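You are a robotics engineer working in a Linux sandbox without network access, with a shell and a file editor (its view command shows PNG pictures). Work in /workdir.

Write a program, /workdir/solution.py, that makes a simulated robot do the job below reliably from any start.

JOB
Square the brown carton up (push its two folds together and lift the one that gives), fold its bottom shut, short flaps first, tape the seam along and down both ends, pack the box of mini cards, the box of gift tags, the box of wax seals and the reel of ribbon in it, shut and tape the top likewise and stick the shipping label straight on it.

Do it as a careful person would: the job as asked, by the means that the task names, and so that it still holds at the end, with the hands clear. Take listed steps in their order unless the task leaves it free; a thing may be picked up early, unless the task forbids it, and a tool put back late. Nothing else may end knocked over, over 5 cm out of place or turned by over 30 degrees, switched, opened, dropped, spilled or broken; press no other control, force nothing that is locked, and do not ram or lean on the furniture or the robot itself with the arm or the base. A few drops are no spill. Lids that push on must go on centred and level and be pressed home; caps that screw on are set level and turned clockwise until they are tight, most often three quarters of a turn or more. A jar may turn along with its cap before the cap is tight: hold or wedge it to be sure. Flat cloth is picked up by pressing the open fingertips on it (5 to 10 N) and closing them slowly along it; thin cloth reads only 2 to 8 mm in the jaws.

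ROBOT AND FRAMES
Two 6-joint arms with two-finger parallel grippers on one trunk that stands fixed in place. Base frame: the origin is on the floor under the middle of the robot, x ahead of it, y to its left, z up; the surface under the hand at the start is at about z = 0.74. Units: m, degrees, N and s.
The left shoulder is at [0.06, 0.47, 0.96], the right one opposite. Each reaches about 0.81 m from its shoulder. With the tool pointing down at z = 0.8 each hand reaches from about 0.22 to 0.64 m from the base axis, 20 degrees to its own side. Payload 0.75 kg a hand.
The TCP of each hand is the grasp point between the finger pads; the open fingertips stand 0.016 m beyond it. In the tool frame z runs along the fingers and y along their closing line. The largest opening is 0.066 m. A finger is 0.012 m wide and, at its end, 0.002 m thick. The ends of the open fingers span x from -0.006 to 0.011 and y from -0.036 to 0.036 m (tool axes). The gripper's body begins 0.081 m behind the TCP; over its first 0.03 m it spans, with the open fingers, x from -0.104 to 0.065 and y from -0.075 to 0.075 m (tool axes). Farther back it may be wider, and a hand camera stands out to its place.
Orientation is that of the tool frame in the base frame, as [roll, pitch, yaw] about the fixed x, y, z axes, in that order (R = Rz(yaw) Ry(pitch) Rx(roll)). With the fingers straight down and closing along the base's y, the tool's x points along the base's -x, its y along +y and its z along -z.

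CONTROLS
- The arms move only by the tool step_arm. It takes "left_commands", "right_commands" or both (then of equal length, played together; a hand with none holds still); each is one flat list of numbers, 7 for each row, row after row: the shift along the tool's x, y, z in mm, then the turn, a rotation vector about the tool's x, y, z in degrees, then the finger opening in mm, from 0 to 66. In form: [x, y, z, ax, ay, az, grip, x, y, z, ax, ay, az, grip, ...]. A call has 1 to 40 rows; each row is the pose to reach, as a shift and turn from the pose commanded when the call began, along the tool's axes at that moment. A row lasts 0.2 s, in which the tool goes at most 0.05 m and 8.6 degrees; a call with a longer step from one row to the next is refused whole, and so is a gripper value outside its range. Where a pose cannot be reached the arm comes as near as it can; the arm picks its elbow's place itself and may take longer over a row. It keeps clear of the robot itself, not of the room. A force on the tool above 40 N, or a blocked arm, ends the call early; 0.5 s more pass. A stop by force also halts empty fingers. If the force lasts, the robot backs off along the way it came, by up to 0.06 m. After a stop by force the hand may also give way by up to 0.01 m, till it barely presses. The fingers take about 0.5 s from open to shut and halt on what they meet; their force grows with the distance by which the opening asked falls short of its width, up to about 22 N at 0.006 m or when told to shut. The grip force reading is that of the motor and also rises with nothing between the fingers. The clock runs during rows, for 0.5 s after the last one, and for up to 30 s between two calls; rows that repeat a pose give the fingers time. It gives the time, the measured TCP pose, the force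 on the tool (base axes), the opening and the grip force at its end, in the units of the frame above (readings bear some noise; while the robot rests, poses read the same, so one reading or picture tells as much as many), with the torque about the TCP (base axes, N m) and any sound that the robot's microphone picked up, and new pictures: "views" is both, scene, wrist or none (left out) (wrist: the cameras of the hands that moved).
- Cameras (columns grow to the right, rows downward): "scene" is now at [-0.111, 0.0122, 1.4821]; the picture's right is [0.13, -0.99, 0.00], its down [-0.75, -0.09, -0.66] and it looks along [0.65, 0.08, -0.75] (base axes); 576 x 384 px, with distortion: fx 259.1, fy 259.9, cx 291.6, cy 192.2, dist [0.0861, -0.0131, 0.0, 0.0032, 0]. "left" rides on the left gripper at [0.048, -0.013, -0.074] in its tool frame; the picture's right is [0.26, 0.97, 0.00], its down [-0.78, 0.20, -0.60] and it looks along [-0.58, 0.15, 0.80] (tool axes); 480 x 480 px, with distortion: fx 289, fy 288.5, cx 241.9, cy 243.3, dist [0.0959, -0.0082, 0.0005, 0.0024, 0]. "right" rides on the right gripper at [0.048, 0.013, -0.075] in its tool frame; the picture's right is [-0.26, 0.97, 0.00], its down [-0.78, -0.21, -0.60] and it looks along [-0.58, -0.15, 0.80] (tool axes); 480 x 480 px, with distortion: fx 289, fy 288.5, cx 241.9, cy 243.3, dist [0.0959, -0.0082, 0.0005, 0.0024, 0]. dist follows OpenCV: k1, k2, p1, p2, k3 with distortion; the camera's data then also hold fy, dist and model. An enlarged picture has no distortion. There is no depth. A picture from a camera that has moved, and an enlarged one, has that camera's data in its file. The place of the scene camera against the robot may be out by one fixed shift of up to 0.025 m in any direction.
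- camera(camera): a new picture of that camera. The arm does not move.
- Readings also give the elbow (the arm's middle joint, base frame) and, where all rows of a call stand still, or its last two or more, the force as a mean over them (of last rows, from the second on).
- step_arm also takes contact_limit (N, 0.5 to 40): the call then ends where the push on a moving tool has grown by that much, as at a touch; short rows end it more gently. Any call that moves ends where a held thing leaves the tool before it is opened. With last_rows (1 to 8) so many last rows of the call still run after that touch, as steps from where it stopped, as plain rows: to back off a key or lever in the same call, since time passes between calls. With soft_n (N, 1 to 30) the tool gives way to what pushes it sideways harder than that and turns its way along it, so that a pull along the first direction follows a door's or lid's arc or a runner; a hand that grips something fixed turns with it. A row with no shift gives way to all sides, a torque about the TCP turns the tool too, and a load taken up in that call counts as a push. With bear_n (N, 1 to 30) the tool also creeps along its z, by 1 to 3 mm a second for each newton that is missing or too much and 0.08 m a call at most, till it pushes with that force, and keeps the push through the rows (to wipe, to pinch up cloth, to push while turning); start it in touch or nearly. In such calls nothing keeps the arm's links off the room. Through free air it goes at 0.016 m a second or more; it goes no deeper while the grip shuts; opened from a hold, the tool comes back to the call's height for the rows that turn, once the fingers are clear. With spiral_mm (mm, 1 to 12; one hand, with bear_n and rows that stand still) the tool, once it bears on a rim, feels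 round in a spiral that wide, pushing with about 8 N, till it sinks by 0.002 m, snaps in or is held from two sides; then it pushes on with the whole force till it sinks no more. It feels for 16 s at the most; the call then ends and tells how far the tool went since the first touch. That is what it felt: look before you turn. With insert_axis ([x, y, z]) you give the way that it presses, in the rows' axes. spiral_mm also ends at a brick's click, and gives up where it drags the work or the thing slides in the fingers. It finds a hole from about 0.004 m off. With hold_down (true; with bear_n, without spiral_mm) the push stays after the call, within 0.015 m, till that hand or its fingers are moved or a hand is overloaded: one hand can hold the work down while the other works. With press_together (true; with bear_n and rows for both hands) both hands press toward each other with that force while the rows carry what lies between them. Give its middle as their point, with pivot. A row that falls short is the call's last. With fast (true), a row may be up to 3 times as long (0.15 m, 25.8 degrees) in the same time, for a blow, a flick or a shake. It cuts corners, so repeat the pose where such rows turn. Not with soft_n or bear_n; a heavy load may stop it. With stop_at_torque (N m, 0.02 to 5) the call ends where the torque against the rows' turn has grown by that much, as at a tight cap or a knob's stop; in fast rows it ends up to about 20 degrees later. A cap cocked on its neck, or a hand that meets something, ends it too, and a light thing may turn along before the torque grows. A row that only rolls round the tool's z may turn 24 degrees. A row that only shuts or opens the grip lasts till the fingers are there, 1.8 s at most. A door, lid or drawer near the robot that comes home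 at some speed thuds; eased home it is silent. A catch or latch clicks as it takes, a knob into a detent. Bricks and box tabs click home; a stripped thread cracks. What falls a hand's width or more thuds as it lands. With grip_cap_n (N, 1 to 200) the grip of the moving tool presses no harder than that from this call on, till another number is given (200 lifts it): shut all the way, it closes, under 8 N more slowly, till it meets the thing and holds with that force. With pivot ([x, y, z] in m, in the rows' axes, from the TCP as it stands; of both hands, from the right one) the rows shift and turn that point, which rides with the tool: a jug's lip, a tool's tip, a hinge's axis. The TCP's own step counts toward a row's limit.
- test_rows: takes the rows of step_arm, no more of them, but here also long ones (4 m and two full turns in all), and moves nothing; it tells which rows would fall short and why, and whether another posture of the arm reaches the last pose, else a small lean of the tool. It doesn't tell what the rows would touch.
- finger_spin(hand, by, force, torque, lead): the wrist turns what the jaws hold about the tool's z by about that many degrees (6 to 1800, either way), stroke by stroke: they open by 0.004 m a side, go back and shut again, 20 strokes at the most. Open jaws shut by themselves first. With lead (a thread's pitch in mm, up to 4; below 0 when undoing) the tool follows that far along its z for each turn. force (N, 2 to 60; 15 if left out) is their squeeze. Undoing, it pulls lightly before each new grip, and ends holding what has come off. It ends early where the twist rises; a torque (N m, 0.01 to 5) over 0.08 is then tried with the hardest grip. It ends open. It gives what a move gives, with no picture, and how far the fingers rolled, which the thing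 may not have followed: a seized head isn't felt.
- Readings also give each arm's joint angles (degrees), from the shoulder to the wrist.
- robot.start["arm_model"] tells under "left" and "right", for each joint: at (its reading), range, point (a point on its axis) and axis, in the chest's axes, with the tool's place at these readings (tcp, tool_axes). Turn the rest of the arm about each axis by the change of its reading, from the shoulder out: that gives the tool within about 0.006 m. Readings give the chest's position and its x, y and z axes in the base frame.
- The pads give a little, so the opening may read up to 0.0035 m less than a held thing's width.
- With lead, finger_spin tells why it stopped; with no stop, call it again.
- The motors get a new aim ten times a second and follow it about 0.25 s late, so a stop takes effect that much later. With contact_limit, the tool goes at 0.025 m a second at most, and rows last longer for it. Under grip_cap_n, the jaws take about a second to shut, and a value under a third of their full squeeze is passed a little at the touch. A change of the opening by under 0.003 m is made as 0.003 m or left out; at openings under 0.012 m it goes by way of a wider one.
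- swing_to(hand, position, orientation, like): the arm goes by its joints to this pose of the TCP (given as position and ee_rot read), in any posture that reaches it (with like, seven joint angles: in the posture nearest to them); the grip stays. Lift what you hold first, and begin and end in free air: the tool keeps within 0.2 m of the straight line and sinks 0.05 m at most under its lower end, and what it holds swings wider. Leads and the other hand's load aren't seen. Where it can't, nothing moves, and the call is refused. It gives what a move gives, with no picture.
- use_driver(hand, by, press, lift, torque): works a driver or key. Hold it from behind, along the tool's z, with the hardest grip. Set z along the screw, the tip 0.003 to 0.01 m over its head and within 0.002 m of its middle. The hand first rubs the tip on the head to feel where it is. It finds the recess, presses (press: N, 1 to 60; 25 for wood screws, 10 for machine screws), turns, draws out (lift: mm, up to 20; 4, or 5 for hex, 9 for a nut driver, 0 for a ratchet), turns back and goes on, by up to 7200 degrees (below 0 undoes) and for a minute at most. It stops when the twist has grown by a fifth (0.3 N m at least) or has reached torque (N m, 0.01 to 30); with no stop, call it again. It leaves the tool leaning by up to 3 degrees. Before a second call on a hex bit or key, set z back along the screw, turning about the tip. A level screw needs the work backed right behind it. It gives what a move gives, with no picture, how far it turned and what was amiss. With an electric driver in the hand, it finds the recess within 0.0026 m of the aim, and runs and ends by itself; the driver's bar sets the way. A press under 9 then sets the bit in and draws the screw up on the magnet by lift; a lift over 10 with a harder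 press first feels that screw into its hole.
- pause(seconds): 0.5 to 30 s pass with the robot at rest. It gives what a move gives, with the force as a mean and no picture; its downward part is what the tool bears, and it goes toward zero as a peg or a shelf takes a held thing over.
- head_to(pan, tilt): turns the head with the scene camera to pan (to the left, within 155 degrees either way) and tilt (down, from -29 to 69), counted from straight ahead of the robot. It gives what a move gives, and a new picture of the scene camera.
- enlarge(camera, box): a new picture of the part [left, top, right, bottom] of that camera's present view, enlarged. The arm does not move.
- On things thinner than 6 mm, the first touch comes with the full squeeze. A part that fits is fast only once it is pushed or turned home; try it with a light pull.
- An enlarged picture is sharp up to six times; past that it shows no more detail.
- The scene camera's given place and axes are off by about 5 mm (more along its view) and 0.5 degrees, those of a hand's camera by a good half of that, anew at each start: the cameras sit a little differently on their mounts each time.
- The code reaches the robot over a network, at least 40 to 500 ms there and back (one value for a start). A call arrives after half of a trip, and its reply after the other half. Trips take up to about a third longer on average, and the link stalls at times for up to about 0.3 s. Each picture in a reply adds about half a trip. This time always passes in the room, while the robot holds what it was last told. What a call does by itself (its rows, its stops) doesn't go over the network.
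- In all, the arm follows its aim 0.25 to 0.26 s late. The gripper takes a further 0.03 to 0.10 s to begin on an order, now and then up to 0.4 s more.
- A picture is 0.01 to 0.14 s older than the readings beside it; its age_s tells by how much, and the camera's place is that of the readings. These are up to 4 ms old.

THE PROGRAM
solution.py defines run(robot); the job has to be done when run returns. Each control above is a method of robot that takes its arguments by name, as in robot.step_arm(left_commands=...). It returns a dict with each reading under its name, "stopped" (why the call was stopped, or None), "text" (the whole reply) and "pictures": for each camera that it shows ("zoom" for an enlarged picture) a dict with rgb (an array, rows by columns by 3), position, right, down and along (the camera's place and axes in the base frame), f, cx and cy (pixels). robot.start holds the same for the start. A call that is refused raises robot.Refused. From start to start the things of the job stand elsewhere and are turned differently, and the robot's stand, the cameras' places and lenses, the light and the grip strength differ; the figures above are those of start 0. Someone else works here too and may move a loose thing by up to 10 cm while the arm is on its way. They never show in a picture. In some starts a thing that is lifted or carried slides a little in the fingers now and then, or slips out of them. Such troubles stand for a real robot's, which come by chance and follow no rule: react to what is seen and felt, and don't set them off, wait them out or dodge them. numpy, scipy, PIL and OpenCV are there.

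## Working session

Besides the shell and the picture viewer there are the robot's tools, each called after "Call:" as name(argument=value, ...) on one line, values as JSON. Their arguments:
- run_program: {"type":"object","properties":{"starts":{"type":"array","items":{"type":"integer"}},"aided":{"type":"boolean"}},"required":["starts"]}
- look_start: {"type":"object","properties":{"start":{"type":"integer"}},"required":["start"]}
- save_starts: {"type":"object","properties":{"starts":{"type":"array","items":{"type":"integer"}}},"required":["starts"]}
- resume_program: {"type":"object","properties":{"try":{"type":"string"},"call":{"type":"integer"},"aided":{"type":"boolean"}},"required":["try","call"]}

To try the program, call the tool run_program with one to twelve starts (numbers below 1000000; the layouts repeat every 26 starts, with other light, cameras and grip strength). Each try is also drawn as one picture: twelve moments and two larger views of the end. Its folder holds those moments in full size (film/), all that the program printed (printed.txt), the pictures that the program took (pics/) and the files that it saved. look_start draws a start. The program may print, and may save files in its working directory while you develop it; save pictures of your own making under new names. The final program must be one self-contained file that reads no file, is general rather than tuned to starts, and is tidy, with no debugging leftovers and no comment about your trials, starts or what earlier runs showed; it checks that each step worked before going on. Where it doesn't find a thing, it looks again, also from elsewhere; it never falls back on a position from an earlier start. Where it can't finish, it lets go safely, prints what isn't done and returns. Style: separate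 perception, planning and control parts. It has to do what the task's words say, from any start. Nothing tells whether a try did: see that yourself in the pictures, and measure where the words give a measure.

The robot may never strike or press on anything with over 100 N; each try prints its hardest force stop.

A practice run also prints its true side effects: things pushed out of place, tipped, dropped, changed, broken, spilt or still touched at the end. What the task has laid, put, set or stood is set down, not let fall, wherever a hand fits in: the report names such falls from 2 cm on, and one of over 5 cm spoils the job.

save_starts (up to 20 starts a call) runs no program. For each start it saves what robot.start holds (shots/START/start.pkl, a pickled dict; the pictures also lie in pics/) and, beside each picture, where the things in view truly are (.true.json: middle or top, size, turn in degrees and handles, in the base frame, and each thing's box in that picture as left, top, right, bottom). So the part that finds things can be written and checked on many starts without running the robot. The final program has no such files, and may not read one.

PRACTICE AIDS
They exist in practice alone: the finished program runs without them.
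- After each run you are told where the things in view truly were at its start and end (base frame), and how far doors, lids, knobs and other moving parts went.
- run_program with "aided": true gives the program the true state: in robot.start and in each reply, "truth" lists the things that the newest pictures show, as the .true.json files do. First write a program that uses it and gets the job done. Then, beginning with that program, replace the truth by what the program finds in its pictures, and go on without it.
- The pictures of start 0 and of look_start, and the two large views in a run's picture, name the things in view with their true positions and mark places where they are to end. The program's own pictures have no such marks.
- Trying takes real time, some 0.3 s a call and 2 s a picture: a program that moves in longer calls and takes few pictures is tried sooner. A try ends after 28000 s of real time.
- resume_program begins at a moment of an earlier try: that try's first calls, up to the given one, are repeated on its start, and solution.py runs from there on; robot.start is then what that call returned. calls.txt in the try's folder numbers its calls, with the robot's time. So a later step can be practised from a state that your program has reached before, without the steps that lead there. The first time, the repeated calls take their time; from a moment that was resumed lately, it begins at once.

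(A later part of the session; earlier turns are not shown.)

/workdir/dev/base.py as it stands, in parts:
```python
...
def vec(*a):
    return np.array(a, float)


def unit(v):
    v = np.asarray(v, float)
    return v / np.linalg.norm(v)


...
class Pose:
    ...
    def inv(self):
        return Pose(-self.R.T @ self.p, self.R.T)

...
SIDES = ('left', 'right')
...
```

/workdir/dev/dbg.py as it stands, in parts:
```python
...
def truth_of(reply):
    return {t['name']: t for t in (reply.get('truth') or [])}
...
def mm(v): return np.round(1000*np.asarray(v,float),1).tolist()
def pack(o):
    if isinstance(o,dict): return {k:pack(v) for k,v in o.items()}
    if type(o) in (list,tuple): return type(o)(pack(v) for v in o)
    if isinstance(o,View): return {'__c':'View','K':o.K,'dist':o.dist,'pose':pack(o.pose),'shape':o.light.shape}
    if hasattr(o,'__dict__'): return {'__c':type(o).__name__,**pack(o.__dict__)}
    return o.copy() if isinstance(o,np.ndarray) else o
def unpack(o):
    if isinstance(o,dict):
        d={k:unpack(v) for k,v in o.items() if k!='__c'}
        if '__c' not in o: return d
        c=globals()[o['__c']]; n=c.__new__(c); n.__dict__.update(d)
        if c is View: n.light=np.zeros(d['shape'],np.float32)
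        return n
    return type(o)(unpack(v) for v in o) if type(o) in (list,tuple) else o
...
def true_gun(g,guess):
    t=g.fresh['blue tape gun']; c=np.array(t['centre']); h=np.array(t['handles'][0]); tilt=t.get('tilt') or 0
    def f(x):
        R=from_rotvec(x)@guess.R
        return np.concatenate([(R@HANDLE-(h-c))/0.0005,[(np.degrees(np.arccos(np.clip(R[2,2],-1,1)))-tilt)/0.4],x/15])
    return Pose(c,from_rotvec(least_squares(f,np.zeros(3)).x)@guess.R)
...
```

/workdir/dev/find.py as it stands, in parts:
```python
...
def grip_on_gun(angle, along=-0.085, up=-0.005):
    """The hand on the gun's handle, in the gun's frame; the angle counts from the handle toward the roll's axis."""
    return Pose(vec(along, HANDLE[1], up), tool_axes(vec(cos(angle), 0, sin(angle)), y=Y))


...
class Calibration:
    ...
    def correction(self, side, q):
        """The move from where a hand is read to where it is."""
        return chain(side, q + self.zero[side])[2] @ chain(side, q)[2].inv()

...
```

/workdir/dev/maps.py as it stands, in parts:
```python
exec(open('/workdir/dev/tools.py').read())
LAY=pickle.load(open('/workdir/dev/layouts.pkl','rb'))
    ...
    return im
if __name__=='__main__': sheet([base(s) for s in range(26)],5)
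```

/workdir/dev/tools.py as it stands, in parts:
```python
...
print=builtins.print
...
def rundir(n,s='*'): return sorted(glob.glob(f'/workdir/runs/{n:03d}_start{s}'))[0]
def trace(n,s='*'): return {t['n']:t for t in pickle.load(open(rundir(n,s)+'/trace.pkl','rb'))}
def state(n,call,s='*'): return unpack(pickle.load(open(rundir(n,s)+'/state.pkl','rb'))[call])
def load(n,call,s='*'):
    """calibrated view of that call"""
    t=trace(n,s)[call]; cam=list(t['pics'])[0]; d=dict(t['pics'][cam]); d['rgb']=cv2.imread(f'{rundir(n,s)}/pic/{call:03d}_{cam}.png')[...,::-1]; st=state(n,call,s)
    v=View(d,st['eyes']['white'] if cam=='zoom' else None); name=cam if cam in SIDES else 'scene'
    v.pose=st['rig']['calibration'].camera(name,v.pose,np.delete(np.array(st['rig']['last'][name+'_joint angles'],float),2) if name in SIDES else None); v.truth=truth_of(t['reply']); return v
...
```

```bash
cd /workdir && cat dev/base.py dev/camera.py dev/shapes.py; cat dev/tools.py dev/mk.sh dev/lg.sh dev/mm.py
```

```text
import contextlib
import itertools

import numpy as np
import cv2
from scipy.ndimage import map_coordinates
from scipy.optimize import least_squares, minimize
from scipy.spatial.transform import Rotation

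X, Y, Z = np.eye(3)
TABLE = 0.74


class Trouble(Exception):
    """A step has not worked."""


class Stopped(Trouble):
    """An arm has not got to the end of its move."""


class Slipped(Stopped):
    """What a hand held has left it."""


def vec(*a):
    return np.array(a, float)


def unit(v):
    v = np.asarray(v, float)
    return v / np.linalg.norm(v)


def rot(axis, degrees):
    return from_rotvec(unit(axis) * degrees)


def rotvec(R):
    return np.degrees(Rotation.from_matrix(R).as_rotvec())


def from_rotvec(v):
    return cv2.Rodrigues(np.radians(np.asarray(v, float)))[0]


def cos(degrees):
    return np.cos(np.radians(degrees))


def sin(degrees):
    return np.sin(np.radians(degrees))


def norm(v):
    return np.linalg.norm(v, axis=-1)


def ramp(x, low, high):
    return np.clip((x - low) / (high - low), 0, 1)


def wrap(a, period=360.0):
    return (a + period / 2) % period - period / 2


def heading(degrees):
    return vec(cos(degrees), sin(degrees), 0)


def bearing(v):
    return np.degrees(np.arctan2(v[1], v[0]))


def tool_axes(z, x=None, y=None):
    """Tool orientation with the fingers along z and x (or y) as near as can be to the given way."""
    z = unit(z)
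    if x is not None:
        y = unit(np.cross(z, x))
    else:
        y = unit(y - z * (np.asarray(y) @ z))
    return np.column_stack([np.cross(y, z), y, z])


class Pose:
    def __init__(self, p, R=None):
        self.p = np.array(p, float)
        self.R = np.eye(3) if R is None else np.array(R, float)

    def __matmul__(self, other):
        if isinstance(other, Pose):
            return Pose(self.p + self.R @ other.p, self.R @ other.R)
        return self.p + np.asarray(other, float) @ self.R.T

    def inv(self):
        return Pose(-self.R.T @ self.p, self.R.T)

    def shifted(self, d):
        return Pose(self.p + d, self.R)

    def turned(self, axis, degrees, about=None):
        R = rot(axis, degrees)
        about = self.p if about is None else about
        return Pose(about + R @ (self.p - about), R @ self.R)

    def toward(self, other, s):
        return Pose(self.p + s * (other.p - self.p), self.R @ from_rotvec(s * rotvec(self.R.T @ other.R)))

    def __repr__(self):
        return 'P(%s z%s x%s)' % (np.round(self.p, 4), np.round(self.R[:, 2], 3), np.round(self.R[:, 0], 3))


def nudge(x):
    """The pose of a small shift (m) and turn (degrees), given as six numbers."""
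    return Pose(x[:3], from_rotvec(x[3:]))


def level(x, y, z, yaw):
    return Pose(vec(x, y, z), rot(Z, yaw))


def yaw_of(pose):
    return bearing(pose.R[:, 0])


SIDES = ('left', 'right')
SHOULDER = {'left': vec(0.06, 0.47, 0.9601), 'right': vec(0.06, -0.47, 0.9601)}
SIGN = {'left': -1.0, 'right': 1.0}
UPPER, UPPER_BEND, FORE, HAND, STRETCH = 0.3059, 11.3, 0.30, 0.1997, 0.598
LIMITS = np.array([[-175, 175], [-104, 70], [2, 178], [-175, 175], [-105, 126], [-175, 175]], float)
TIP, TIP_HALF = vec(0.0025, 0, 0.016), 0.0065


def chain(side, q):
    """The elbow, the wrist and the tool's pose for joint angles q (the six that move)."""
    s = SIGN[side]
    R1 = rot(Z, s * q[0])
    elbow = SHOULDER[side] + R1 @ rot(Y, q[1] + UPPER_BEND) @ (UPPER * Z)
    R3 = R1 @ rot(Y, q[1] + q[2])
    wrist = elbow + R3 @ (FORE * Z)
    R6 = R3 @ rot(Z, s * q[3]) @ rot(Y, q[4]) @ rot(Z, s * q[5])
    return elbow, wrist, Pose(wrist + HAND * R6[:, 2], R6)


def reach_of(side, pose):
    """From the shoulder to the wrist."""
    return pose.p - HAND * pose.R[:, 2] - SHOULDER[side]


def solve(side, pose, like=None):
    """Joint angles for a tool pose, with the wrist bent the way that is nearest to like."""
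    s, w = SIGN[side], reach_of(side, pose)
    d = np.clip(norm(w), 0.05, STRETCH)
    lean = np.degrees(np.arctan2(np.hypot(w[0], w[1]), w[2]) - np.arccos((UPPER ** 2 + d * d - FORE ** 2) / (2 * UPPER * d)))
    bend = 180 - np.degrees(np.arccos((UPPER ** 2 + FORE ** 2 - d * d) / (2 * UPPER * FORE)))
    q0, q1, q2 = s * bearing(w), lean - UPPER_BEND, bend + UPPER_BEND
    M = (rot(Z, s * q0) @ rot(Y, q1 + q2)).T @ pose.R
    q3, q5 = s * bearing(M[:2, 2]), s * bearing(vec(-M[2, 0], M[2, 1]))
    q4 = np.degrees(np.arccos(np.clip(M[2, 2], -1, 1)))
    if like is not None and abs(wrap(q3 - like[3])) > 90:
        q3, q4, q5 = wrap(q3 + 180), -q4, wrap(q5 + 180)
    return vec(q0, q1, q2, q3, q4, q5)


def posture(side, poses):
    """The better of the wrist's two ways through these poses: its slack and the first joint angles.

    Slack is degrees to the nearest joint limit, or as many half millimetres to full stretch."""
    ways = []
    for q in (np.zeros(6), vec(0, 0, 0, 180, 0, 0)):
        path = []
        for pose in poses:
            q = solve(side, pose, q)
            path.append(path[-1] + wrap(q - path[-1]) if path else q)
        ways.append((np.minimum(path - LIMITS[:, 0], LIMITS[:, 1] - path).min(0), path[0]))
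    margins, q = max(ways, key=lambda way: min(way[0][3:].min(), 40) - 0.01 * abs(way[1][3]))
    return min(margins.min(), min(2000 * (STRETCH - norm(reach_of(side, pose))) for pose in poses)), q


def slack(side, *poses):
    return posture(side, poses)[0]


def pointing(pitch, azimuth, roll=0.0):
    """Tool orientation with the fingers dipped by pitch toward azimuth; at no roll the hand's camera is underneath."""
    return rot(Z, azimuth) @ rot(Y, 90 + pitch) @ rot(Z, roll)


def tip_at(point, R):
    return Pose(point - R @ TIP, R)


class View:
    """A picture with its camera; light, warm and tint are its colours, counted from the table's white."""

    def __init__(self, picture, white=None):
        self.rgb = np.asarray(picture['rgb'])
        axes = np.column_stack([picture['right'], picture['down'], picture['along']])
        self.pose = Pose(picture['position'], Rotation.from_matrix(axes).as_matrix())
        self.K = np.array([[picture['f'], 0, picture['cx']], [0, picture.get('fy', picture['f']), picture['cy']], [0, 0, 1]])
        self.dist = np.array(picture.get('dist', np.zeros(5)), float)
        r, g, b = cv2.split(np.log(cv2.GaussianBlur(self.rgb.astype(np.float32), (0, 0), 0.7) + 3))
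        self.colours = np.dstack([(r + g + b) / 3, r - b, g - (r + b) / 2])
        self.white = self.table_white() if white is None else white
        self.colours -= self.white
        self.light, self.warm, self.tint = cv2.split(self.colours)

    def table_white(self):
        grid = np.stack(np.meshgrid(np.linspace(0.28, 0.7, 40), np.linspace(-0.45, 0.45, 60), [TABLE]), -1)
        seen = self.sample(self.colours, self.project(grid.reshape(-1, 3)))
        seen = seen[np.isfinite(seen[:, 0])]
        return np.median(seen[seen[:, 0] >= np.percentile(seen[:, 0], 60)], 0) if len(seen) > 20 else np.float32([5.3, 0, 0])

    @staticmethod
    def sample(image, pixels):
        px = np.asarray(pixels, np.float32)
        where = (px[..., 1].ravel(), px[..., 0].ravel())
        planes = [map_coordinates(p, where, order=1, cval=np.nan) for p in np.moveaxis(np.atleast_3d(image), 2, 0)]
        return np.stack(planes, -1).reshape(px.shape[:-1] + image.shape[2:])

    def project(self, points):
        P = self.pose.inv() @ np.asarray(points, float)
        depth = np.maximum(P[..., 2], 1e-4)
        x, y = P[..., 0] / depth, P[..., 1] / depth
        k1, k2, p1, p2, k3 = self.dist
        r2 = np.minimum(x * x + y * y, 4.0)
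        gain = 1 + r2 * (k1 + r2 * (k2 + r2 * k3))
        u = x * gain + 2 * p1 * x * y + p2 * (r2 + 2 * x * x)
        v = y * gain + p1 * (r2 + 2 * y * y) + 2 * p2 * x * y
        return np.stack([self.K[0, 0] * u + self.K[0, 2], self.K[1, 1] * v + self.K[1, 2]], -1)

    def rays(self, pixels):
        px = np.asarray(pixels, float)
        xy = cv2.undistortPoints(px.reshape(-1, 1, 2), self.K, self.dist).reshape(-1, 2)
        d = np.column_stack([xy, np.ones(len(xy))]) @ self.pose.R.T
        return (d / np.linalg.norm(d, axis=1, keepdims=True)).reshape(px.shape[:-1] + (3,))

    def on_plane(self, pixels, point, normal=Z):
        d = self.rays(pixels)
        return self.pose.p + d * (((point - self.pose.p) @ normal) / (d @ normal))[..., None]

    def at_height(self, pixels, z):
        return self.on_plane(pixels, z * Z)

    def scale(self, points):
        """Pixels to the metre at these points."""
        return self.K[0, 0] / np.maximum((np.asarray(points) - self.pose.p) @ self.pose.R[:, 2], 0.02)


def card_like(colours):
    """How much each colour looks like brown card or the tape on it, from 0 to 1."""
    light, warm, tint = np.moveaxis(np.nan_to_num(colours), -1, 0)
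    return ramp(warm, 0.12, 0.40) * ramp(np.abs(tint - 0.03), 0.16, 0.10) * ramp(light, -2.0, -1.6)


def table_like(colours):
    light, warm, tint = np.moveaxis(np.nan_to_num(colours, nan=-2), -1, 0)
    return ramp(np.abs(warm), 0.25, 0.12) * ramp(np.abs(tint), 0.12, 0.06) * ramp(light, -0.7, -0.4)


def hue_like(colours, hue, strength):
    """How much each colour is of this hue (degrees; red-brown 0, green 90, blue 180) and at least about this strong."""
    light, warm, tint = np.moveaxis(np.nan_to_num(colours), -1, 0)
    off = np.abs(wrap(np.degrees(np.arctan2(1.155 * tint, warm)) - hue))
    return ramp(np.hypot(warm, 1.155 * tint), 0.5 * strength, 1.5 * strength) * ramp(off, 24, 14) * ramp(light, -2.2, -1.8)


LONG, SHORT, DEEP, FLAP, CARD = 0.2, 0.14, 0.1, 0.07, 0.003
WIDEST = 135.0
SHORT_FLAP, LONG_FLAP = {'left': 3, 'right': 1}, {'left': 0, 'right': 2}


class Carton:
    """The carton: x runs along the long walls, y to the front wall, z to the top. Flap angles count inward."""

    def __init__(self, pose, corner=90.0, bottom=(0, 0, 0, 0), top=(0, 0, 0, 0)):
        self.pose, self.corner, self.bottom, self.top = pose, corner, np.array(bottom, float), np.array(top, float)

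    def faces(self):
        """The outer faces of the four walls, bottom flaps and top flaps, each as a corner and two edges."""
        across = heading(-self.corner)
        faces = np.zeros((3, 4, 3, 3))
        walls = ((X, -SHORT / 2 * across, LONG), (across, LONG / 2 * X, SHORT),
                 (-X, SHORT / 2 * across, LONG), (-across, -LONG / 2 * X, SHORT))
        for i, (along, middle, length) in enumerate(walls):
            out = np.cross(Z, along)
            hinge, width, flap = (DEEP / 2, 0.198, 0.0705) if length == LONG else (DEEP / 2 - CARD, 0.134, 0.072)
            faces[0, i] = middle + CARD * out - (length / 2 + 0.002) * along - hinge * Z, (length + 0.004) * along, 2 * hinge * Z
            for k, (end, fold) in enumerate(((-Z, self.bottom[i]), (Z, self.top[i]))):
                c, s = np.cos(np.radians(fold)), np.sin(np.radians(fold))
                root = middle + CARD * (c * out + max(s, 0) * end) + hinge * end
                faces[k + 1, i] = root - width / 2 * along, width * along, flap * (c * end - s * out)
        faces = faces.reshape(12, 3, 3) @ self.pose.R.T
        faces[:, 0] += self.pose.p
        return faces


def cast(faces, origin, rays):
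    """For each ray the nearest face that it meets (-1 for none) and its distance."""
    corner, u, v = faces.transpose(1, 0, 2)
    normal = np.cross(u, v)
    duals = np.linalg.inv(np.stack([u, v, normal], -1))
    far = ((corner - origin) * normal).sum(1) / (rays @ normal.T + 1e-15)
    a, b = (((origin - corner) * d).sum(1) + far * (rays @ d.T) for d in (duals[:, 0], duals[:, 1]))
    far = np.where((far > 0) & (a >= 0) & (a <= 1) & (b >= 0) & (b <= 1), far, 9.0)
    nearest = far.min(1)
    return np.where(nearest < 9, far.argmin(1), -1), nearest


def rim(faces, count=12):
    """Points round the edges of the faces, with the edges' directions and their faces' numbers."""
    t = (np.arange(count) + 0.7) / (count + 0.4)
    a, b = np.concatenate([t, t, 0 * t, 0 * t + 1]), np.concatenate([0 * t, 0 * t + 1, t, t])
    points = faces[:, None, 0] + a[:, None] * faces[:, None, 1] + b[:, None] * faces[:, None, 2]
    return points.reshape(-1, 3), np.repeat(faces[:, 1:], 2 * count, 1).reshape(-1, 3), np.repeat(np.arange(len(faces)), 4 * count)


def match_edges(view, faces, reach):
    """Looks across each visible edge of the card for the edge in the picture, up to reach (m) away."""
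    points, ways, owner = rim(faces)
    px, scale = view.project(points), view.scale(points)
    tangent = view.project(points + 0.01 * ways) - px
    tangent /= np.linalg.norm(tangent, axis=1, keepdims=True) + 1e-9
    normal = tangent[:, ::-1] * [1, -1]
    distance = np.linalg.norm(points - view.pose.p, axis=1)
    sides = [cast(faces, view.pose.p, view.rays(px + s * 0.003 * scale[:, None] * normal)) for s in (-1, 1)]
    (face_a, _), (face_b, _) = sides
    open_view = cast(faces, view.pose.p, (points - view.pose.p) / distance[:, None])[1] > distance - 0.004
    planes = np.cross(faces[:, 1], faces[:, 2])
    planes /= np.linalg.norm(planes, axis=1, keepdims=True)
    outline = (face_a < 0) != (face_b < 0)
    bend = (face_a >= 0) & (face_b >= 0) & ((np.abs((planes[face_a] * planes[face_b]).sum(1)) < 0.85)
                                            | (np.abs(sides[0][1] - sides[1][1]) > 0.03) & (face_a != face_b))
    inside = (px > 3).all(1) & (px < np.array(view.light.shape[::-1]) - 4).all(1)
    use = np.flatnonzero(open_view & inside & (outline | bend) & ((face_a == owner) | (face_b == owner)))
    normal = np.where((face_a < 0)[:, None], -normal, normal)[use]
    step = np.maximum(0.5, reach * scale[use] / 14)
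    offsets = np.arange(-17, 18) * step[:, None]
    grid = px[use, None, None] + offsets[..., None, None] * normal[:, None, None] \
        + np.arange(-2, 3)[:, None] * (0.0012 * scale[use, None] * tangent[use])[:, None, None]
    strip = view.sample(view.colours, grid).mean(2)
    card, light = card_like(strip), np.nan_to_num(strip[..., 0], nan=-3)
    before, after = (lambda a: (a[:, :-6] + a[:, 1:-5] + a[:, 2:-4]) / 3), (lambda a: (a[:, 4:-2] + a[:, 5:-1] + a[:, 6:]) / 3)
    outer = (before(card) - after(card)) * ramp(light[:, 6:], -1.1, -0.8)
    inner = np.tanh(np.abs(before(light) - after(light)) / 0.25) * np.minimum(before(card), after(card))
    score = np.where(outline[use, None], outer, inner) * (1 - 0.3 * np.linspace(-1, 1, 29) ** 2)
    near = np.abs(np.arange(29) - score.argmax(1)[:, None]) <= 3
    peak = near * np.maximum(score - 0.6 * score.max(1, keepdims=True), 0) + 1e-9 * near
    found = (peak * offsets[:, 3:-3]).sum(1) / peak.sum(1)
    weight = ramp(score.max(1), 0.12, 0.5) * np.where(outline[use], 1.0, 0.6)
    return use, normal, px[use] + found[:, None] * normal, weight, scale[use]


def fit_faces(views, build, start, spread, reaches=(0.02, 0.012, 0.007, 0.004)):
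    """Varies the numbers of build until its faces lie on the card's edges. Returns them and the share of edge that fits."""
    start, spread = np.array(start, float), np.array(spread, float)
    x = start.copy()
    for reach in reaches:
        matches = [match_edges(view, build(x), reach) for view in views]

        def misses(x):
            points = rim(build(x))[0]
            return np.concatenate([((view.project(points[use]) - px) * normal).sum(1) / scale
                                   for view, (use, normal, px, _, scale) in zip(views, matches)])

        weight = np.concatenate([m[3] for m in matches])
        slopes = np.column_stack([(misses(x + 0.01 * s) - misses(x - 0.01 * s)) / 0.02 for s in np.diag(spread)])
        miss, move = misses(x), np.zeros(len(x))
        for width in np.geomspace(reach, reach / 5, 6):
            w = weight / (1 + ((miss + slopes @ move) / width) ** 2) ** 2 / 0.004 ** 2
            move = np.linalg.solve(slopes.T @ (w[:, None] * slopes) + np.eye(len(x)), (start - x) / spread - slopes.T @ (w * miss))
        x = x + move * spread
    fits = (weight > 0.2) & (np.abs(misses(x)) < 0.0025)
    return x, fits.sum() / max(len(fits), 1)


import sys,json,pickle,glob
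exec(''.join(open('/workdir/dev/'+f+'.py').read() for f in ('base','camera','shapes','find','plan','motion','eyes','job','dbg')))
print=builtins.print
def load_png(path):
    d=json.load(open(path[:-4]+'.json')); d['rgb']=cv2.imread(path)[...,::-1]; return View(d)
def rundir(n,s='*'): return sorted(glob.glob(f'/workdir/runs/{n:03d}_start{s}'))[0]
def trace(n,s='*'): return {t['n']:t for t in pickle.load(open(rundir(n,s)+'/trace.pkl','rb'))}
def state(n,call,s='*'): return unpack(pickle.load(open(rundir(n,s)+'/state.pkl','rb'))[call])
def load(n,call,s='*'):
    """calibrated view of that call"""
    t=trace(n,s)[call]; cam=list(t['pics'])[0]; d=dict(t['pics'][cam]); d['rgb']=cv2.imread(f'{rundir(n,s)}/pic/{call:03d}_{cam}.png')[...,::-1]; st=state(n,call,s)
    v=View(d,st['eyes']['white'] if cam=='zoom' else None); name=cam if cam in SIDES else 'scene'
    v.pose=st['rig']['calibration'].camera(name,v.pose,np.delete(np.array(st['rig']['last'][name+'_joint angles'],float),2) if name in SIDES else None); v.truth=truth_of(t['reply']); return v
def rectify(v,O,ex,ey,xr,yr,res=0.0004,grid=0.01):
    xs=np.arange(xr[0],xr[1],res); ys=np.arange(yr[1],yr[0],-res)
    P=O+xs[None,:,None]*ex+ys[:,None,None]*ey
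    uv=v.project(P).astype(np.float32)
    im=cv2.remap(np.ascontiguousarray(v.rgb),uv[...,0],uv[...,1],cv2.INTER_CUBIC)
    if grid:
        for gx in np.arange(np.ceil(xr[0]/grid),xr[1]/grid):
            for gy in np.arange(np.ceil(yr[0]/grid),yr[1]/grid):
                u,w=int(round((gx*grid-xr[0])/res)),int(round((yr[1]-gy*grid)/res))
                big=gx%5==0 and gy%5==0
                cv2.circle(im,(u,w),2 if big else 0,(255,0,0) if big else (0,255,0),-1)
                if big: cv2.putText(im,f'{int(gx)},{int(gy)}',(u+2,w-2),0,0.35,(255,0,0))
    return im
def out(im,name='m'): cv2.imwrite(f'/workdir/out/{name}.png',np.ascontiguousarray(im[...,::-1]))
def draw(v,faces,im=None,col=(0,255,0),reach=0.004,k=1):
    im=np.ascontiguousarray(v.rgb).copy() if im is None else im
    if k!=1 and im.shape==v.rgb.shape: im=cv2.resize(im,None,fx=k,fy=k,interpolation=cv2.INTER_CUBIC)
    use,n,px,w,sc=match_edges(v,faces,reach); P=v.project(rim(faces)[0][use])
    for a,b,ww in zip(P,px,w):
        cv2.circle(im,tuple(np.round((a+.5)*k*4-2).astype(int)),5,col if ww>0.2 else (255,0,0),-1,cv2.LINE_AA,2)
    return im
def dots(v,pts,im=None,col=(0,255,0)):
    im=np.ascontiguousarray(v.rgb).copy() if im is None else im
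    for a in v.project(np.reshape(pts,(-1,3))): cv2.circle(im,tuple(np.round(a*4).clip(-1e5,1e5).astype(int)),5,col,-1,cv2.LINE_AA,2)
    return im
def sheet(ims,cols,name='m',size=None):
    size=size or ims[0].shape[1::-1]; ims=[cv2.resize(i,size,interpolation=cv2.INTER_AREA) for i in ims]; ims+=[0*ims[0]]*(-len(ims)%cols)
    out(np.vstack([np.hstack(ims[i:i+cols]) for i in range(0,len(ims),cols)]),name)
def layout(s):
    T={}
    for f in glob.glob(f'/workdir/shots/{s}/pics/*.true.json'): T.update({x['name']:x for x in json.load(open(f))['things']})
    return T
#!/bin/bash
# usage: mk.sh experiment.py
cd /workdir; cat dev/base.py dev/camera.py dev/shapes.py dev/find.py dev/plan.py dev/motion.py dev/eyes.py dev/job.py dev/dbg.py "$@" > solution.py; python3 -m py_compile solution.py; python3 -m pyflakes solution.py 2>/dev/null | grep undefined
exit 0
#!/bin/bash
n=$(ls /workdir/runs | tail -1 | cut -c1-3); [ -n "$1" ] && n=$(printf %03d $1)
for d in /workdir/runs/${n}_start${2:-*}; do echo "== $d"; grep -v '^calibration' $d/log.txt | cut -c1-260; done
#!/usr/bin/env python3
"""mm.py cols scale run item... : montage of pictures of a run (items: call numbers or globs)"""
import sys,glob,os
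sys.path.insert(0,'/workdir/dev')
from PIL import Image, ImageDraw
cols=int(sys.argv[1]); sc=float(sys.argv[2]); run=sys.argv[3]
d=sorted(glob.glob('/workdir/runs/*'))[-1] if run=='-' else glob.glob(f'/workdir/runs/{int(run):03d}_*')[0]
ps=[]
allp=sorted(glob.glob(d+'/pic/*.png'))
for it in sys.argv[4:]:
    if it.isdigit(): ps+=sorted(glob.glob(f'{d}/pic/{int(it):03d}_*.png'))
    elif it[0]=='L': ps+=allp[-int(it[1:]):]
    elif '-' in it and it.replace('-','').isdigit():
        a,b=map(int,it.split('-')); ps+=[p for p in allp if a<=int(os.path.basename(p).split('_')[0])<=b]
    else: ps+=sorted(glob.glob(f'{d}/{it}'))
if not ps: print("no pictures"); sys.exit()
ims=[Image.open(p).convert('RGB') for p in ps]
h=int(384*sc); w=int(576*sc)
if all(i.width==i.height for i in ims): w=h=int(480*sc)
ims=[i.resize((min(w,int(i.width*h/i.height)),min(h,int(i.height*w/i.width))),Image.LANCZOS) for i in ims]
M=Image.new('RGB',(w*cols,h*((len(ims)+cols-1)//cols)))
for k,i in enumerate(ims):
    M.paste(i,((k%cols)*w,(k//cols)*h)); ImageDraw.Draw(M).text(((k%cols)*w+3,(k//cols)*h+3),os.path.basename(ps[k]),fill=(255,0,0))
M.save('/workdir/out/m.png'); print(d,len(ims),M.size)
```

```bash
cd /workdir && sed -i 's#else glob.glob(f./workdir/runs/{int(run):03d}_\*.)\[0\]#else sorted(glob.glob(f"/workdir/runs/{int(run.split(chr(58))[0]):03d}_start{(run.split(chr(58))+[chr(42)])[1]}"))[0]#' dev/mm.py && grep -n "^d=" dev/mm.py && dev/lg.sh 83 3 | tail -22; dev/lg.sh 83 9 | tail -18; python3 dev/mm.py 3 0.8 83:3 286-305
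```

```text
7:d=sorted(glob.glob('/workdir/runs/*'))[-1] if run=='-' else sorted(glob.glob(f"/workdir/runs/{int(run.split(chr(58))[0]):03d}_start{(run.split(chr(58))+[chr(42)])[1]}"))[0]
grip 0.4381304391047963 [-29.0412  -0.0803  -0.0072]
grip 0.4601488125835243 [-21.8464  -0.0896  -0.006 ]
  #301 step_arm stopped=None ['right hand out of reach, approached as far as the arm can: row 3 (row 3: joint 5 at its end (1 is at the shoul']
lution.py", line 1346, in take_gun
    rig.go({'right': gun_shown(pitch)}, spin=25)
    ~~~~~~^^^^^^^^^^^^^^^^^^^^^^^^^^^^^^^^^^^^^^
  File "solution.py", line 1083, in go
    self.play({s: [(w[i].toward(w[i + 1], t), self.grip[s] if grip is None else grip) for i, t in stops]
    ~~~~~~~~~^^^^^^^^^^^^^^^^^^^^^^^^^^^^^^^^^^^^^^^^^^^^^^^^^^^^^^^^^^^^^^^^^^^^^^^^^^^^^^^^^^^^^^^^^^^
               for s, w in ways.items()}, **options)
               ^^^^^^^^^^^^^^^^^^^^^^^^^^^^^^^^^^^^^
  File "solution.py", line 1667, in play
    return super().play(tracks,**o)
           ~~~~~~~~~~~~^^^^^^^^^^^^
  File "solution.py", line 1070, in play
    self.check(reply, tracks)
    ~~~~~~~~~~^^^^^^^^^^^^^^^
  File "solution.py", line 1048, in check
    raise (Slipped if 'left the tool' in why else Stopped)('an arm was stopped: ' + why.split(';')[0])
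<run_path>.Stopped: an arm was stopped: out of reach

wall 762 s, sim 538.4 calls 301
or place in places]}, **options)
    ~~~~~~~~~~~^^^^^^^^^^^^^^^^^^^^^^^^^^^^^^^^^^^^^^^^^^^^^^^^^^^^^^^^^^^^^^^^^^^^^^^^^^^^^^^^^^^^
  File "solution.py", line 1083, in go
    self.play({s: [(w[i].toward(w[i + 1], t), self.grip[s] if grip is None else grip) for i, t in stops]
    ~~~~~~~~~^^^^^^^^^^^^^^^^^^^^^^^^^^^^^^^^^^^^^^^^^^^^^^^^^^^^^^^^^^^^^^^^^^^^^^^^^^^^^^^^^^^^^^^^^^^
               for s, w in ways.items()}, **options)
               ^^^^^^^^^^^^^^^^^^^^^^^^^^^^^^^^^^^^^
  File "solution.py", line 1667, in play
    return super().play(tracks,**o)
           ~~~~~~~~~~~~^^^^^^^^^^^^
  File "solution.py", line 1070, in play
    self.check(reply, tracks)
    ~~~~~~~~~~^^^^^^^^^^^^^^^
  File "solution.py", line 1048, in check
    raise (Slipped if 'left the tool' in why else Stopped)('an arm was stopped: ' + why.split(';')[0])
<run_path>.Stopped: an arm was stopped: out of reach

wall 471 s, sim 306.5 calls 185
/workdir/runs/083_start3 6 (1380, 614)
```

View /workdir/out/m.png

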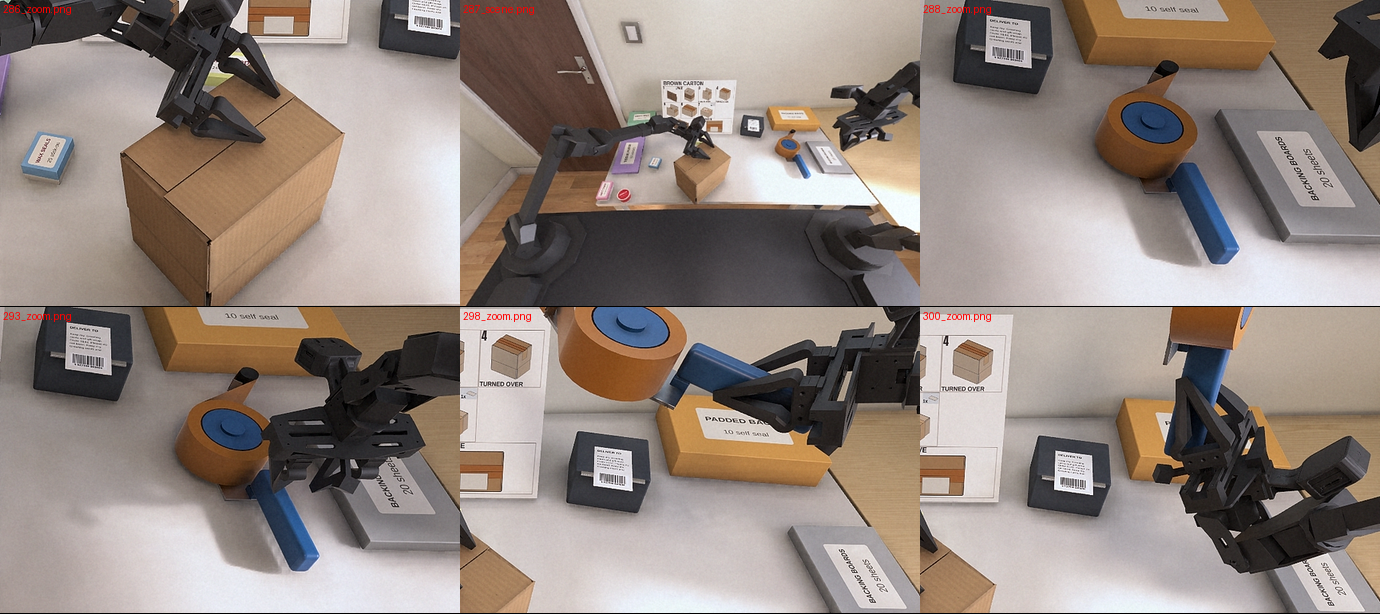

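```bash
cd /workdir && python3 - <<'E'
exec(open('dev/tools.py').read())
for n,s,a,b in ((83,3,286,301),(83,9,168,185)):
    T=trace(n,s)
    for k in range(a,b+1):
        t=T[k]; r=t['reply']; g=truth_of(r).get('blue tape gun')
        print(s,k,t['name'],r.get('right_grip_width'),r.get('right_gripper_force'),r.get('right_ee_rot'),r.get('stopped'), (g['centre'],g['tilt'],g['handles']) if g else '', [l for l in r['text'].split('\n') if 'heard' in l])
E
```

```text
3 286 enlarge None None None None  []
3 287 head_to 0.0 15.1 [-176.8, -0.2, -162.7] None  []
3 288 enlarge None None None None  []
3 289 swing_to 0.0 14.3 [-177.2, 8.5, -175.5] None ([0.512, -0.514, 0.769], 0, [[0.418, -0.53, 0.769]]) []
3 290 step_arm 0.0439 0.0 [-178.0, 8.8, -175.0] None ([0.512, -0.514, 0.769], 0, [[0.418, -0.53, 0.769]]) []
3 291 step_arm 0.0439 0.1 [-177.8, 9.0, -175.1] None ([0.512, -0.514, 0.769], 0, [[0.418, -0.53, 0.769]]) []
3 292 step_arm 0.0439 0.1 [-177.6, 9.6, -175.0] None ([0.512, -0.514, 0.769], 0, [[0.418, -0.53, 0.769]]) []
3 293 enlarge None None None None ([0.512, -0.514, 0.769], 0, [[0.418, -0.53, 0.769]]) []
3 294 step_arm 0.0439 0.1 [-178.0, 10.0, -174.9] None ([0.512, -0.514, 0.769], 0, [[0.418, -0.53, 0.769]]) []
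3 295 step_arm 0.0218 20.9 [-178.1, 10.1, -174.8] None ([0.512, -0.516, 0.769], 0, [[0.419, -0.535, 0.769]]) []
3 296 step_arm 0.0218 21.0 [-175.4, 32.8, -174.7] None ([0.667, -0.52, 1.004], 28, [[0.584, -0.538, 1.047]]) []
3 297 step_arm 0.0218 20.9 [-169.7, 66.6, -113.4] None ([0.454, -0.252, 1.147], 8, [[0.416, -0.338, 1.134]]) []
3 298 enlarge None None None None ([0.453, -0.251, 1.147], 9, [[0.415, -0.337, 1.134]]) []
3 299 step_arm 0.0218 21.1 [-2.9, 39.7, 55.3] None ([0.417, -0.304, 1.212], 81, [[0.423, -0.327, 1.119]]) []
3 300 enlarge None None None None ([0.417, -0.305, 1.212], 81, [[0.423, -0.327, 1.119]]) []
3 301 step_arm 0.0218 21.7 [-2.6, 28.0, 55.8] None ([0.41, -0.317, 1.214], 92, [[0.427, -0.324, 1.121]]) []
9 168 enlarge None None None None  []
9 169 head_to 0.0 11.3 [175.7, 1.6, -167.0] None  []
9 170 enlarge None None None None  []
9 171 swing_to 0.0 11.7 [176.0, 9.8, -178.5] None ([0.491, -0.357, 0.769], 0, [[0.399, -0.382, 0.769]]) []
9 172 step_arm 0.0445 0.0 [176.5, 9.7, -179.9] None ([0.491, -0.357, 0.769], 0, [[0.399, -0.382, 0.769]]) []
9 173 step_arm 0.0445 0.0 [176.6, 10.9, 179.5] None ([0.491, -0.357, 0.769], 0, [[0.399, -0.382, 0.769]]) []
9 174 step_arm 0.0445 0.1 [176.6, 11.5, 179.8] None ([0.491, -0.357, 0.769], 0, [[0.399, -0.382, 0.769]]) []
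9 175 enlarge None None None None ([0.491, -0.357, 0.769], 0, [[0.399, -0.382, 0.769]]) []
9 176 step_arm 0.0445 0.1 [177.2, 11.6, 179.6] None ([0.491, -0.357, 0.769], 0, [[0.399, -0.382, 0.769]]) []
9 177 step_arm 0.0218 20.9 [177.2, 11.6, 179.6] None ([0.491, -0.358, 0.769], 0, [[0.4, -0.386, 0.769]]) []
9 178 step_arm 0.0218 20.9 [174.3, 34.6, 180.0] None ([0.643, -0.339, 1.003], 29, [[0.563, -0.364, 1.049]]) []
9 179 step_arm 0.0218 20.6 [171.8, 73.5, -136.5] None ([0.46, -0.239, 1.142], 7, [[0.422, -0.325, 1.131]]) []
9 180 enlarge None None None None ([0.46, -0.239, 1.143], 7, [[0.421, -0.325, 1.131]]) []
9 181 step_arm 0.0218 21.3 [2.8, 38.7, 52.5] None ([0.425, -0.29, 1.214], 78, [[0.429, -0.317, 1.123]]) []
9 182 enlarge None None None None ([0.425, -0.291, 1.214], 78, [[0.429, -0.317, 1.123]]) []
9 183 step_arm 0.0218 21.1 [10.3, 73.5, 60.6] None ([0.449, -0.253, 1.188], 41, [[0.423, -0.321, 1.126]]) []
9 184 enlarge None None None None ([0.449, -0.253, 1.187], 41, [[0.423, -0.321, 1.126]]) []
9 185 step_arm 0.0218 20.6 [173.3, -4.0, -132.3] None ([0.308, -0.11, 1.098], 73, [[0.304, -0.145, 1.186]]) []
```

```bash
cd /workdir && python3 - <<'E'
exec(open('dev/tools.py').read())
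class G: pass
def report(n,s,calls):
    T=trace(n,s); S=pickle.load(open(rundir(n,s)+'/state.pkl','rb'))
    for k in calls:
        if k not in T or k not in S or 'right_position' not in T[k]['reply']: continue
        r=T[k]['reply']; t=truth_of(r)
        if 'blue tape gun' not in t or r['right_grip_width']>0.03: continue
        cal=unpack(S[k])['rig']['calibration']; q=np.delete(np.array(r['right_joint angles'],float),2)
        P=cal.correction('right',q)@Pose(r['right_position'],Rotation.from_euler('xyz',r['right_ee_rot'],degrees=True).as_matrix())
        g=G(); g.fresh=t
        tt=t['blue tape gun']; d=unit(np.array(tt['centre'])-tt['handles'][0]); psi=np.degrees(np.arctan2(-d@P.R[:,0],d@P.R[:,2]))
        best=None
        for ps in (-80,-40,0,40,80):
            Gn=true_gun(g,P@grip_on_gun(ps).inv()); M=Gn.inv()@P
            e=abs(M.R[1,1]-1)
            if best is None or e<best[0]: best=(e,M)
        M=best[1]
        tail=[M.inv()@vec(-0.154,-0.019,z) for z in (-0.016,0.016)]
        print(n,s,k,'gf',r['right_gripper_force'],'pitch',round(np.degrees(np.arcsin(-P.R[2,2]))),'tcp',mm(M.p),'psi',round(np.degrees(np.arctan2(M.R[2,2],M.R[0,2])),1),'tail',[mm(t[[0,2]]) for t in tail],'tilt',tt['tilt'])
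report(83,3,range(294,302)); report(83,9,range(176,186))
for n in (76,79):
    T=trace(n); ks=[k for k in T if 'right_grip_width' in T[k]['reply'] and 0.02<T[k]['reply']['right_grip_width']<0.023]
    report(n,16,ks[:6])
E
grep -n "^grip" runs/07[4-9]*/log.txt
```

```text
runs/074_start16/log.txt:9:grip 0.5405941437120153 [16.9564 -0.0827  0.    ]
runs/074_start16/log.txt:10:grip 0.7265072972675943 [40.6304 -0.0833 -0.0044]
runs/074_start16/log.txt:11:grip 0.5710943408942316 [41.8916 -0.0863 -0.0024]
runs/074_start16/log.txt:32:grip 0.5650689567653169 [41.3916 -0.0895 -0.0021]
runs/076_start16/log.txt:4:grip 0.6852857076079851 [51.5996 -0.0821 -0.0165]
runs/076_start16/log.txt:5:grip 0.5937992972988907 [51.2078 -0.0844 -0.0157]
runs/076_start16/log.txt:28:grip 0.5915390769063368 [52.8444 -0.0886 -0.015 ]
runs/079_start16/log.txt:19:grip 0.7111699310614547 [37.6893 -0.0828 -0.0151]
runs/079_start16/log.txt:20:grip 0.60327183961016 [37.9547 -0.0852 -0.014 ]
runs/079_start16/log.txt:35:grip 0.6027244920110059 [39.8395 -0.0921 -0.0141]Traceback (most recent call last):
  File "<stdin>", line 21, in <module>
  File "<stdin>", line 9, in report
  File "<string>", line 1629, in unpack
  File "<string>", line 1629, in unpack
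  File "<string>", line 1631, in unpack
KeyError: 'function'
```

```bash
cd /workdir && python3 - <<'E'
exec(open('dev/tools.py').read())
for s in (0,1,2,3,6,9):
    try: T=trace(83,s)
    except Exception as e: print(s,e); continue
    print(s,[ (side,max(t['reply'].get(side+'_gripper_force',0) for t in T.values())) for side in SIDES])
a=cv2.imread('runs/083_start3/pic/298_zoom.png'); b=cv2.imread('runs/083_start9/pic/180_zoom.png'); print(a.shape)
cv2.imwrite('out/m.png',np.hstack([a[:400,150:],b[:400,150:]]))
E
```

```text
0 [('left', 22.2), ('right', 22.2)]
1 [('left', 0.2), ('right', 0.2)]
2 [('left', 33.1), ('right', 26.2)]
3 [('left', 21.4), ('right', 21.7)]
6 [('left', 33.3), ('right', 24.5)]
9 [('left', 21.7), ('right', 21.3)]
(384, 576, 3)
```

```bash
cd /workdir && python3 - <<'E'
import re
s=open('dev/dbg.py').read()
s=s.replace("def pack(o):\n","def pack(o):\n    if callable(o): return None\n")
s=s.replace("        c=globals()[o['__c']];","        if o['__c']=='function': return None\n        c=globals()[o['__c']];")
open('dev/dbg.py','w').write(s)
E
cat > dev/gunrep.py <<'E'
exec(open('/workdir/dev/tools.py').read())
class G: pass
def report(n,s,calls=None,most=99):
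    T=trace(n,s); S=pickle.load(open(rundir(n,s)+'/state.pkl','rb'))
    for k in calls or T:
        if k not in T or k not in S or 'right_position' not in T[k]['reply']: continue
        r=T[k]['reply']; t=truth_of(r)
        if 'blue tape gun' not in t or not 0.015<r['right_grip_width']<0.03 or r['right_gripper_force']<10: continue
        cal=unpack(S[k])['rig']['calibration']; q=np.delete(np.array(r['right_joint angles'],float),2)
        P=cal.correction('right',q)@Pose(r['right_position'],Rotation.from_euler('xyz',r['right_ee_rot'],degrees=True).as_matrix())
        g=G(); g.fresh=t
        tt=t['blue tape gun']
        best=None
        for ps in (-80,-40,0,40,80):
            Gn=true_gun(g,P@grip_on_gun(ps).inv()); M=Gn.inv()@P
            e=abs(M.R[1,1]-1)
            if best is None or e<best[0]: best=(e,M)
        M=best[1]
        tail=[M.inv()@vec(-0.154,-0.019,z) for z in (-0.016,0.016)]
        print(n,s,k,'gf',r['right_gripper_force'],'pitch',round(np.degrees(np.arcsin(-P.R[2,2]))),'tcp',mm(M.p),'psi',round(np.degrees(np.arctan2(M.R[2,2],M.R[0,2])),1),'tail',[mm(t[[0,2]]) for t in tail],'tilt',tt['tilt'])
        most-=1
        if not most: return
if __name__=='__main__' and len(sys.argv)>2: report(int(sys.argv[1]),sys.argv[2],most=int(sys.argv[3]) if len(sys.argv)>3 else 99)
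E
python3 dev/gunrep.py 83 3; python3 dev/gunrep.py 83 9 3; python3 dev/gunrep.py 76 16 5;  python3 dev/gunrep.py 79 16 5; python3 dev/gunrep.py 74 16 5
```

```text
83 3 295 gf 20.9 pitch 80 tcp [-65.7, -19.9, -0.5] psi -79.6 tail [[89.6, -0.7], [83.8, -32.2]] tilt 0
83 3 296 gf 21.0 pitch 57 tcp [-76.8, -21.0, -3.0] psi -28.8 tail [[48.5, -61.4], [20.4, -76.8]] tilt 28
83 3 297 gf 20.9 pitch 21 tcp [-74.0, -19.4, -3.3] psi -28.6 tail [[49.4, -64.1], [21.3, -79.4]] tilt 8
83 3 299 gf 21.1 pitch -52 tcp [-74.2, -19.8, -5.2] psi -29.1 tail [[48.2, -64.4], [20.3, -79.9]] tilt 81
83 3 301 gf 21.7 pitch -63 tcp [-74.1, -19.3, -5.0] psi -28.6 tail [[47.7, -65.0], [19.7, -80.3]] tilt 92
83 9 177 gf 20.9 pitch 80 tcp [-75.5, -21.5, -0.6] psi -79.5 tail [[79.9, 0.9], [74.1, -30.6]] tilt 0
83 9 178 gf 20.9 pitch 56 tcp [-82.7, -24.2, -6.7] psi -27.2 tail [[40.8, -59.0], [12.3, -73.6]] tilt 29
83 9 179 gf 20.6 pitch 20 tcp [-85.6, -19.3, -2.0] psi -26.9 tail [[43.4, -54.7], [14.9, -69.2]] tilt 7
76 16 168 gf 32.8 pitch 80 tcp [-61.0, -14.2, -1.5] psi -80.4 tail [[94.2, -1.2], [88.9, -32.8]] tilt 0
76 16 170 gf 32.6 pitch 57 tcp [-85.4, -10.6, -2.5] psi 13.9 tail [[-3.5, -70.1], [-34.6, -62.4]] tilt 71
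76 16 171 gf 31.6 pitch 14 tcp [-80.4, -20.3, -8.7] psi 47.3 tail [[-49.0, -55.4], [-70.7, -31.9]] tilt 61
76 16 173 gf 32.5 pitch 39 tcp [-86.7, -20.5, -9.4] psi 51.0 tail [[-48.1, -47.6], [-68.2, -22.7]] tilt 90
76 16 175 gf 32.3 pitch 40 tcp [-80.9, -15.4, -13.1] psi 51.4 tail [[-55.3, -48.0], [-75.3, -23.0]] tilt 92
79 16 419 gf 32.8 pitch 80 tcp [-61.6, -15.0, -2.3] psi -80.2 tail [[93.4, -2.2], [88.0, -33.7]] tilt 0
79 16 420 gf 33.0 pitch 57 tcp [-86.4, -11.7, -3.9] psi 15.9 tail [[-6.7, -68.5], [-37.5, -59.7]] tilt 73
79 16 421 gf 32.9 pitch 24 tcp [-80.9, -20.8, -8.0] psi 36.3 tail [[-36.7, -63.6], [-62.4, -44.7]] tilt 60
79 16 423 gf 33.0 pitch 53 tcp [-87.9, -21.3, -7.1] psi 38.1 tail [[-33.7, -57.4], [-58.9, -37.7]] tilt 91
79 16 425 gf 33.4 pitch 54 tcp [-81.3, -14.5, -13.2] psi 38.6 tail [[-43.2, -58.6], [-68.1, -38.7]] tilt 93
74 16 168 gf 33.4 pitch 80 tcp [-58.8, -14.0, 9.6] psi -80.2 tail [[98.3, 8.9], [92.8, -22.6]] tilt 0
74 16 169 gf 32.1 pitch 57 tcp [-81.8, -11.1, 11.9] psi -1.0 tail [[29.2, -72.0], [-2.8, -72.5]] tilt 56
74 16 170 gf 33.0 pitch 29 tcp [-79.5, -21.9, 7.2] psi 14.6 tail [[4.0, -77.9], [-26.9, -69.8]] tilt 44
74 16 172 gf 32.7 pitch 5 tcp [-79.6, -21.2, 3.1] psi 38.5 tail [[-31.4, -70.0], [-56.4, -50.1]] tilt 44
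74 16 174 gf 31.8 pitch 50 tcp [-89.9, -21.2, 4.9] psi 42.1 tail [[-27.5, -61.5], [-51.3, -40.0]] tilt 92
```

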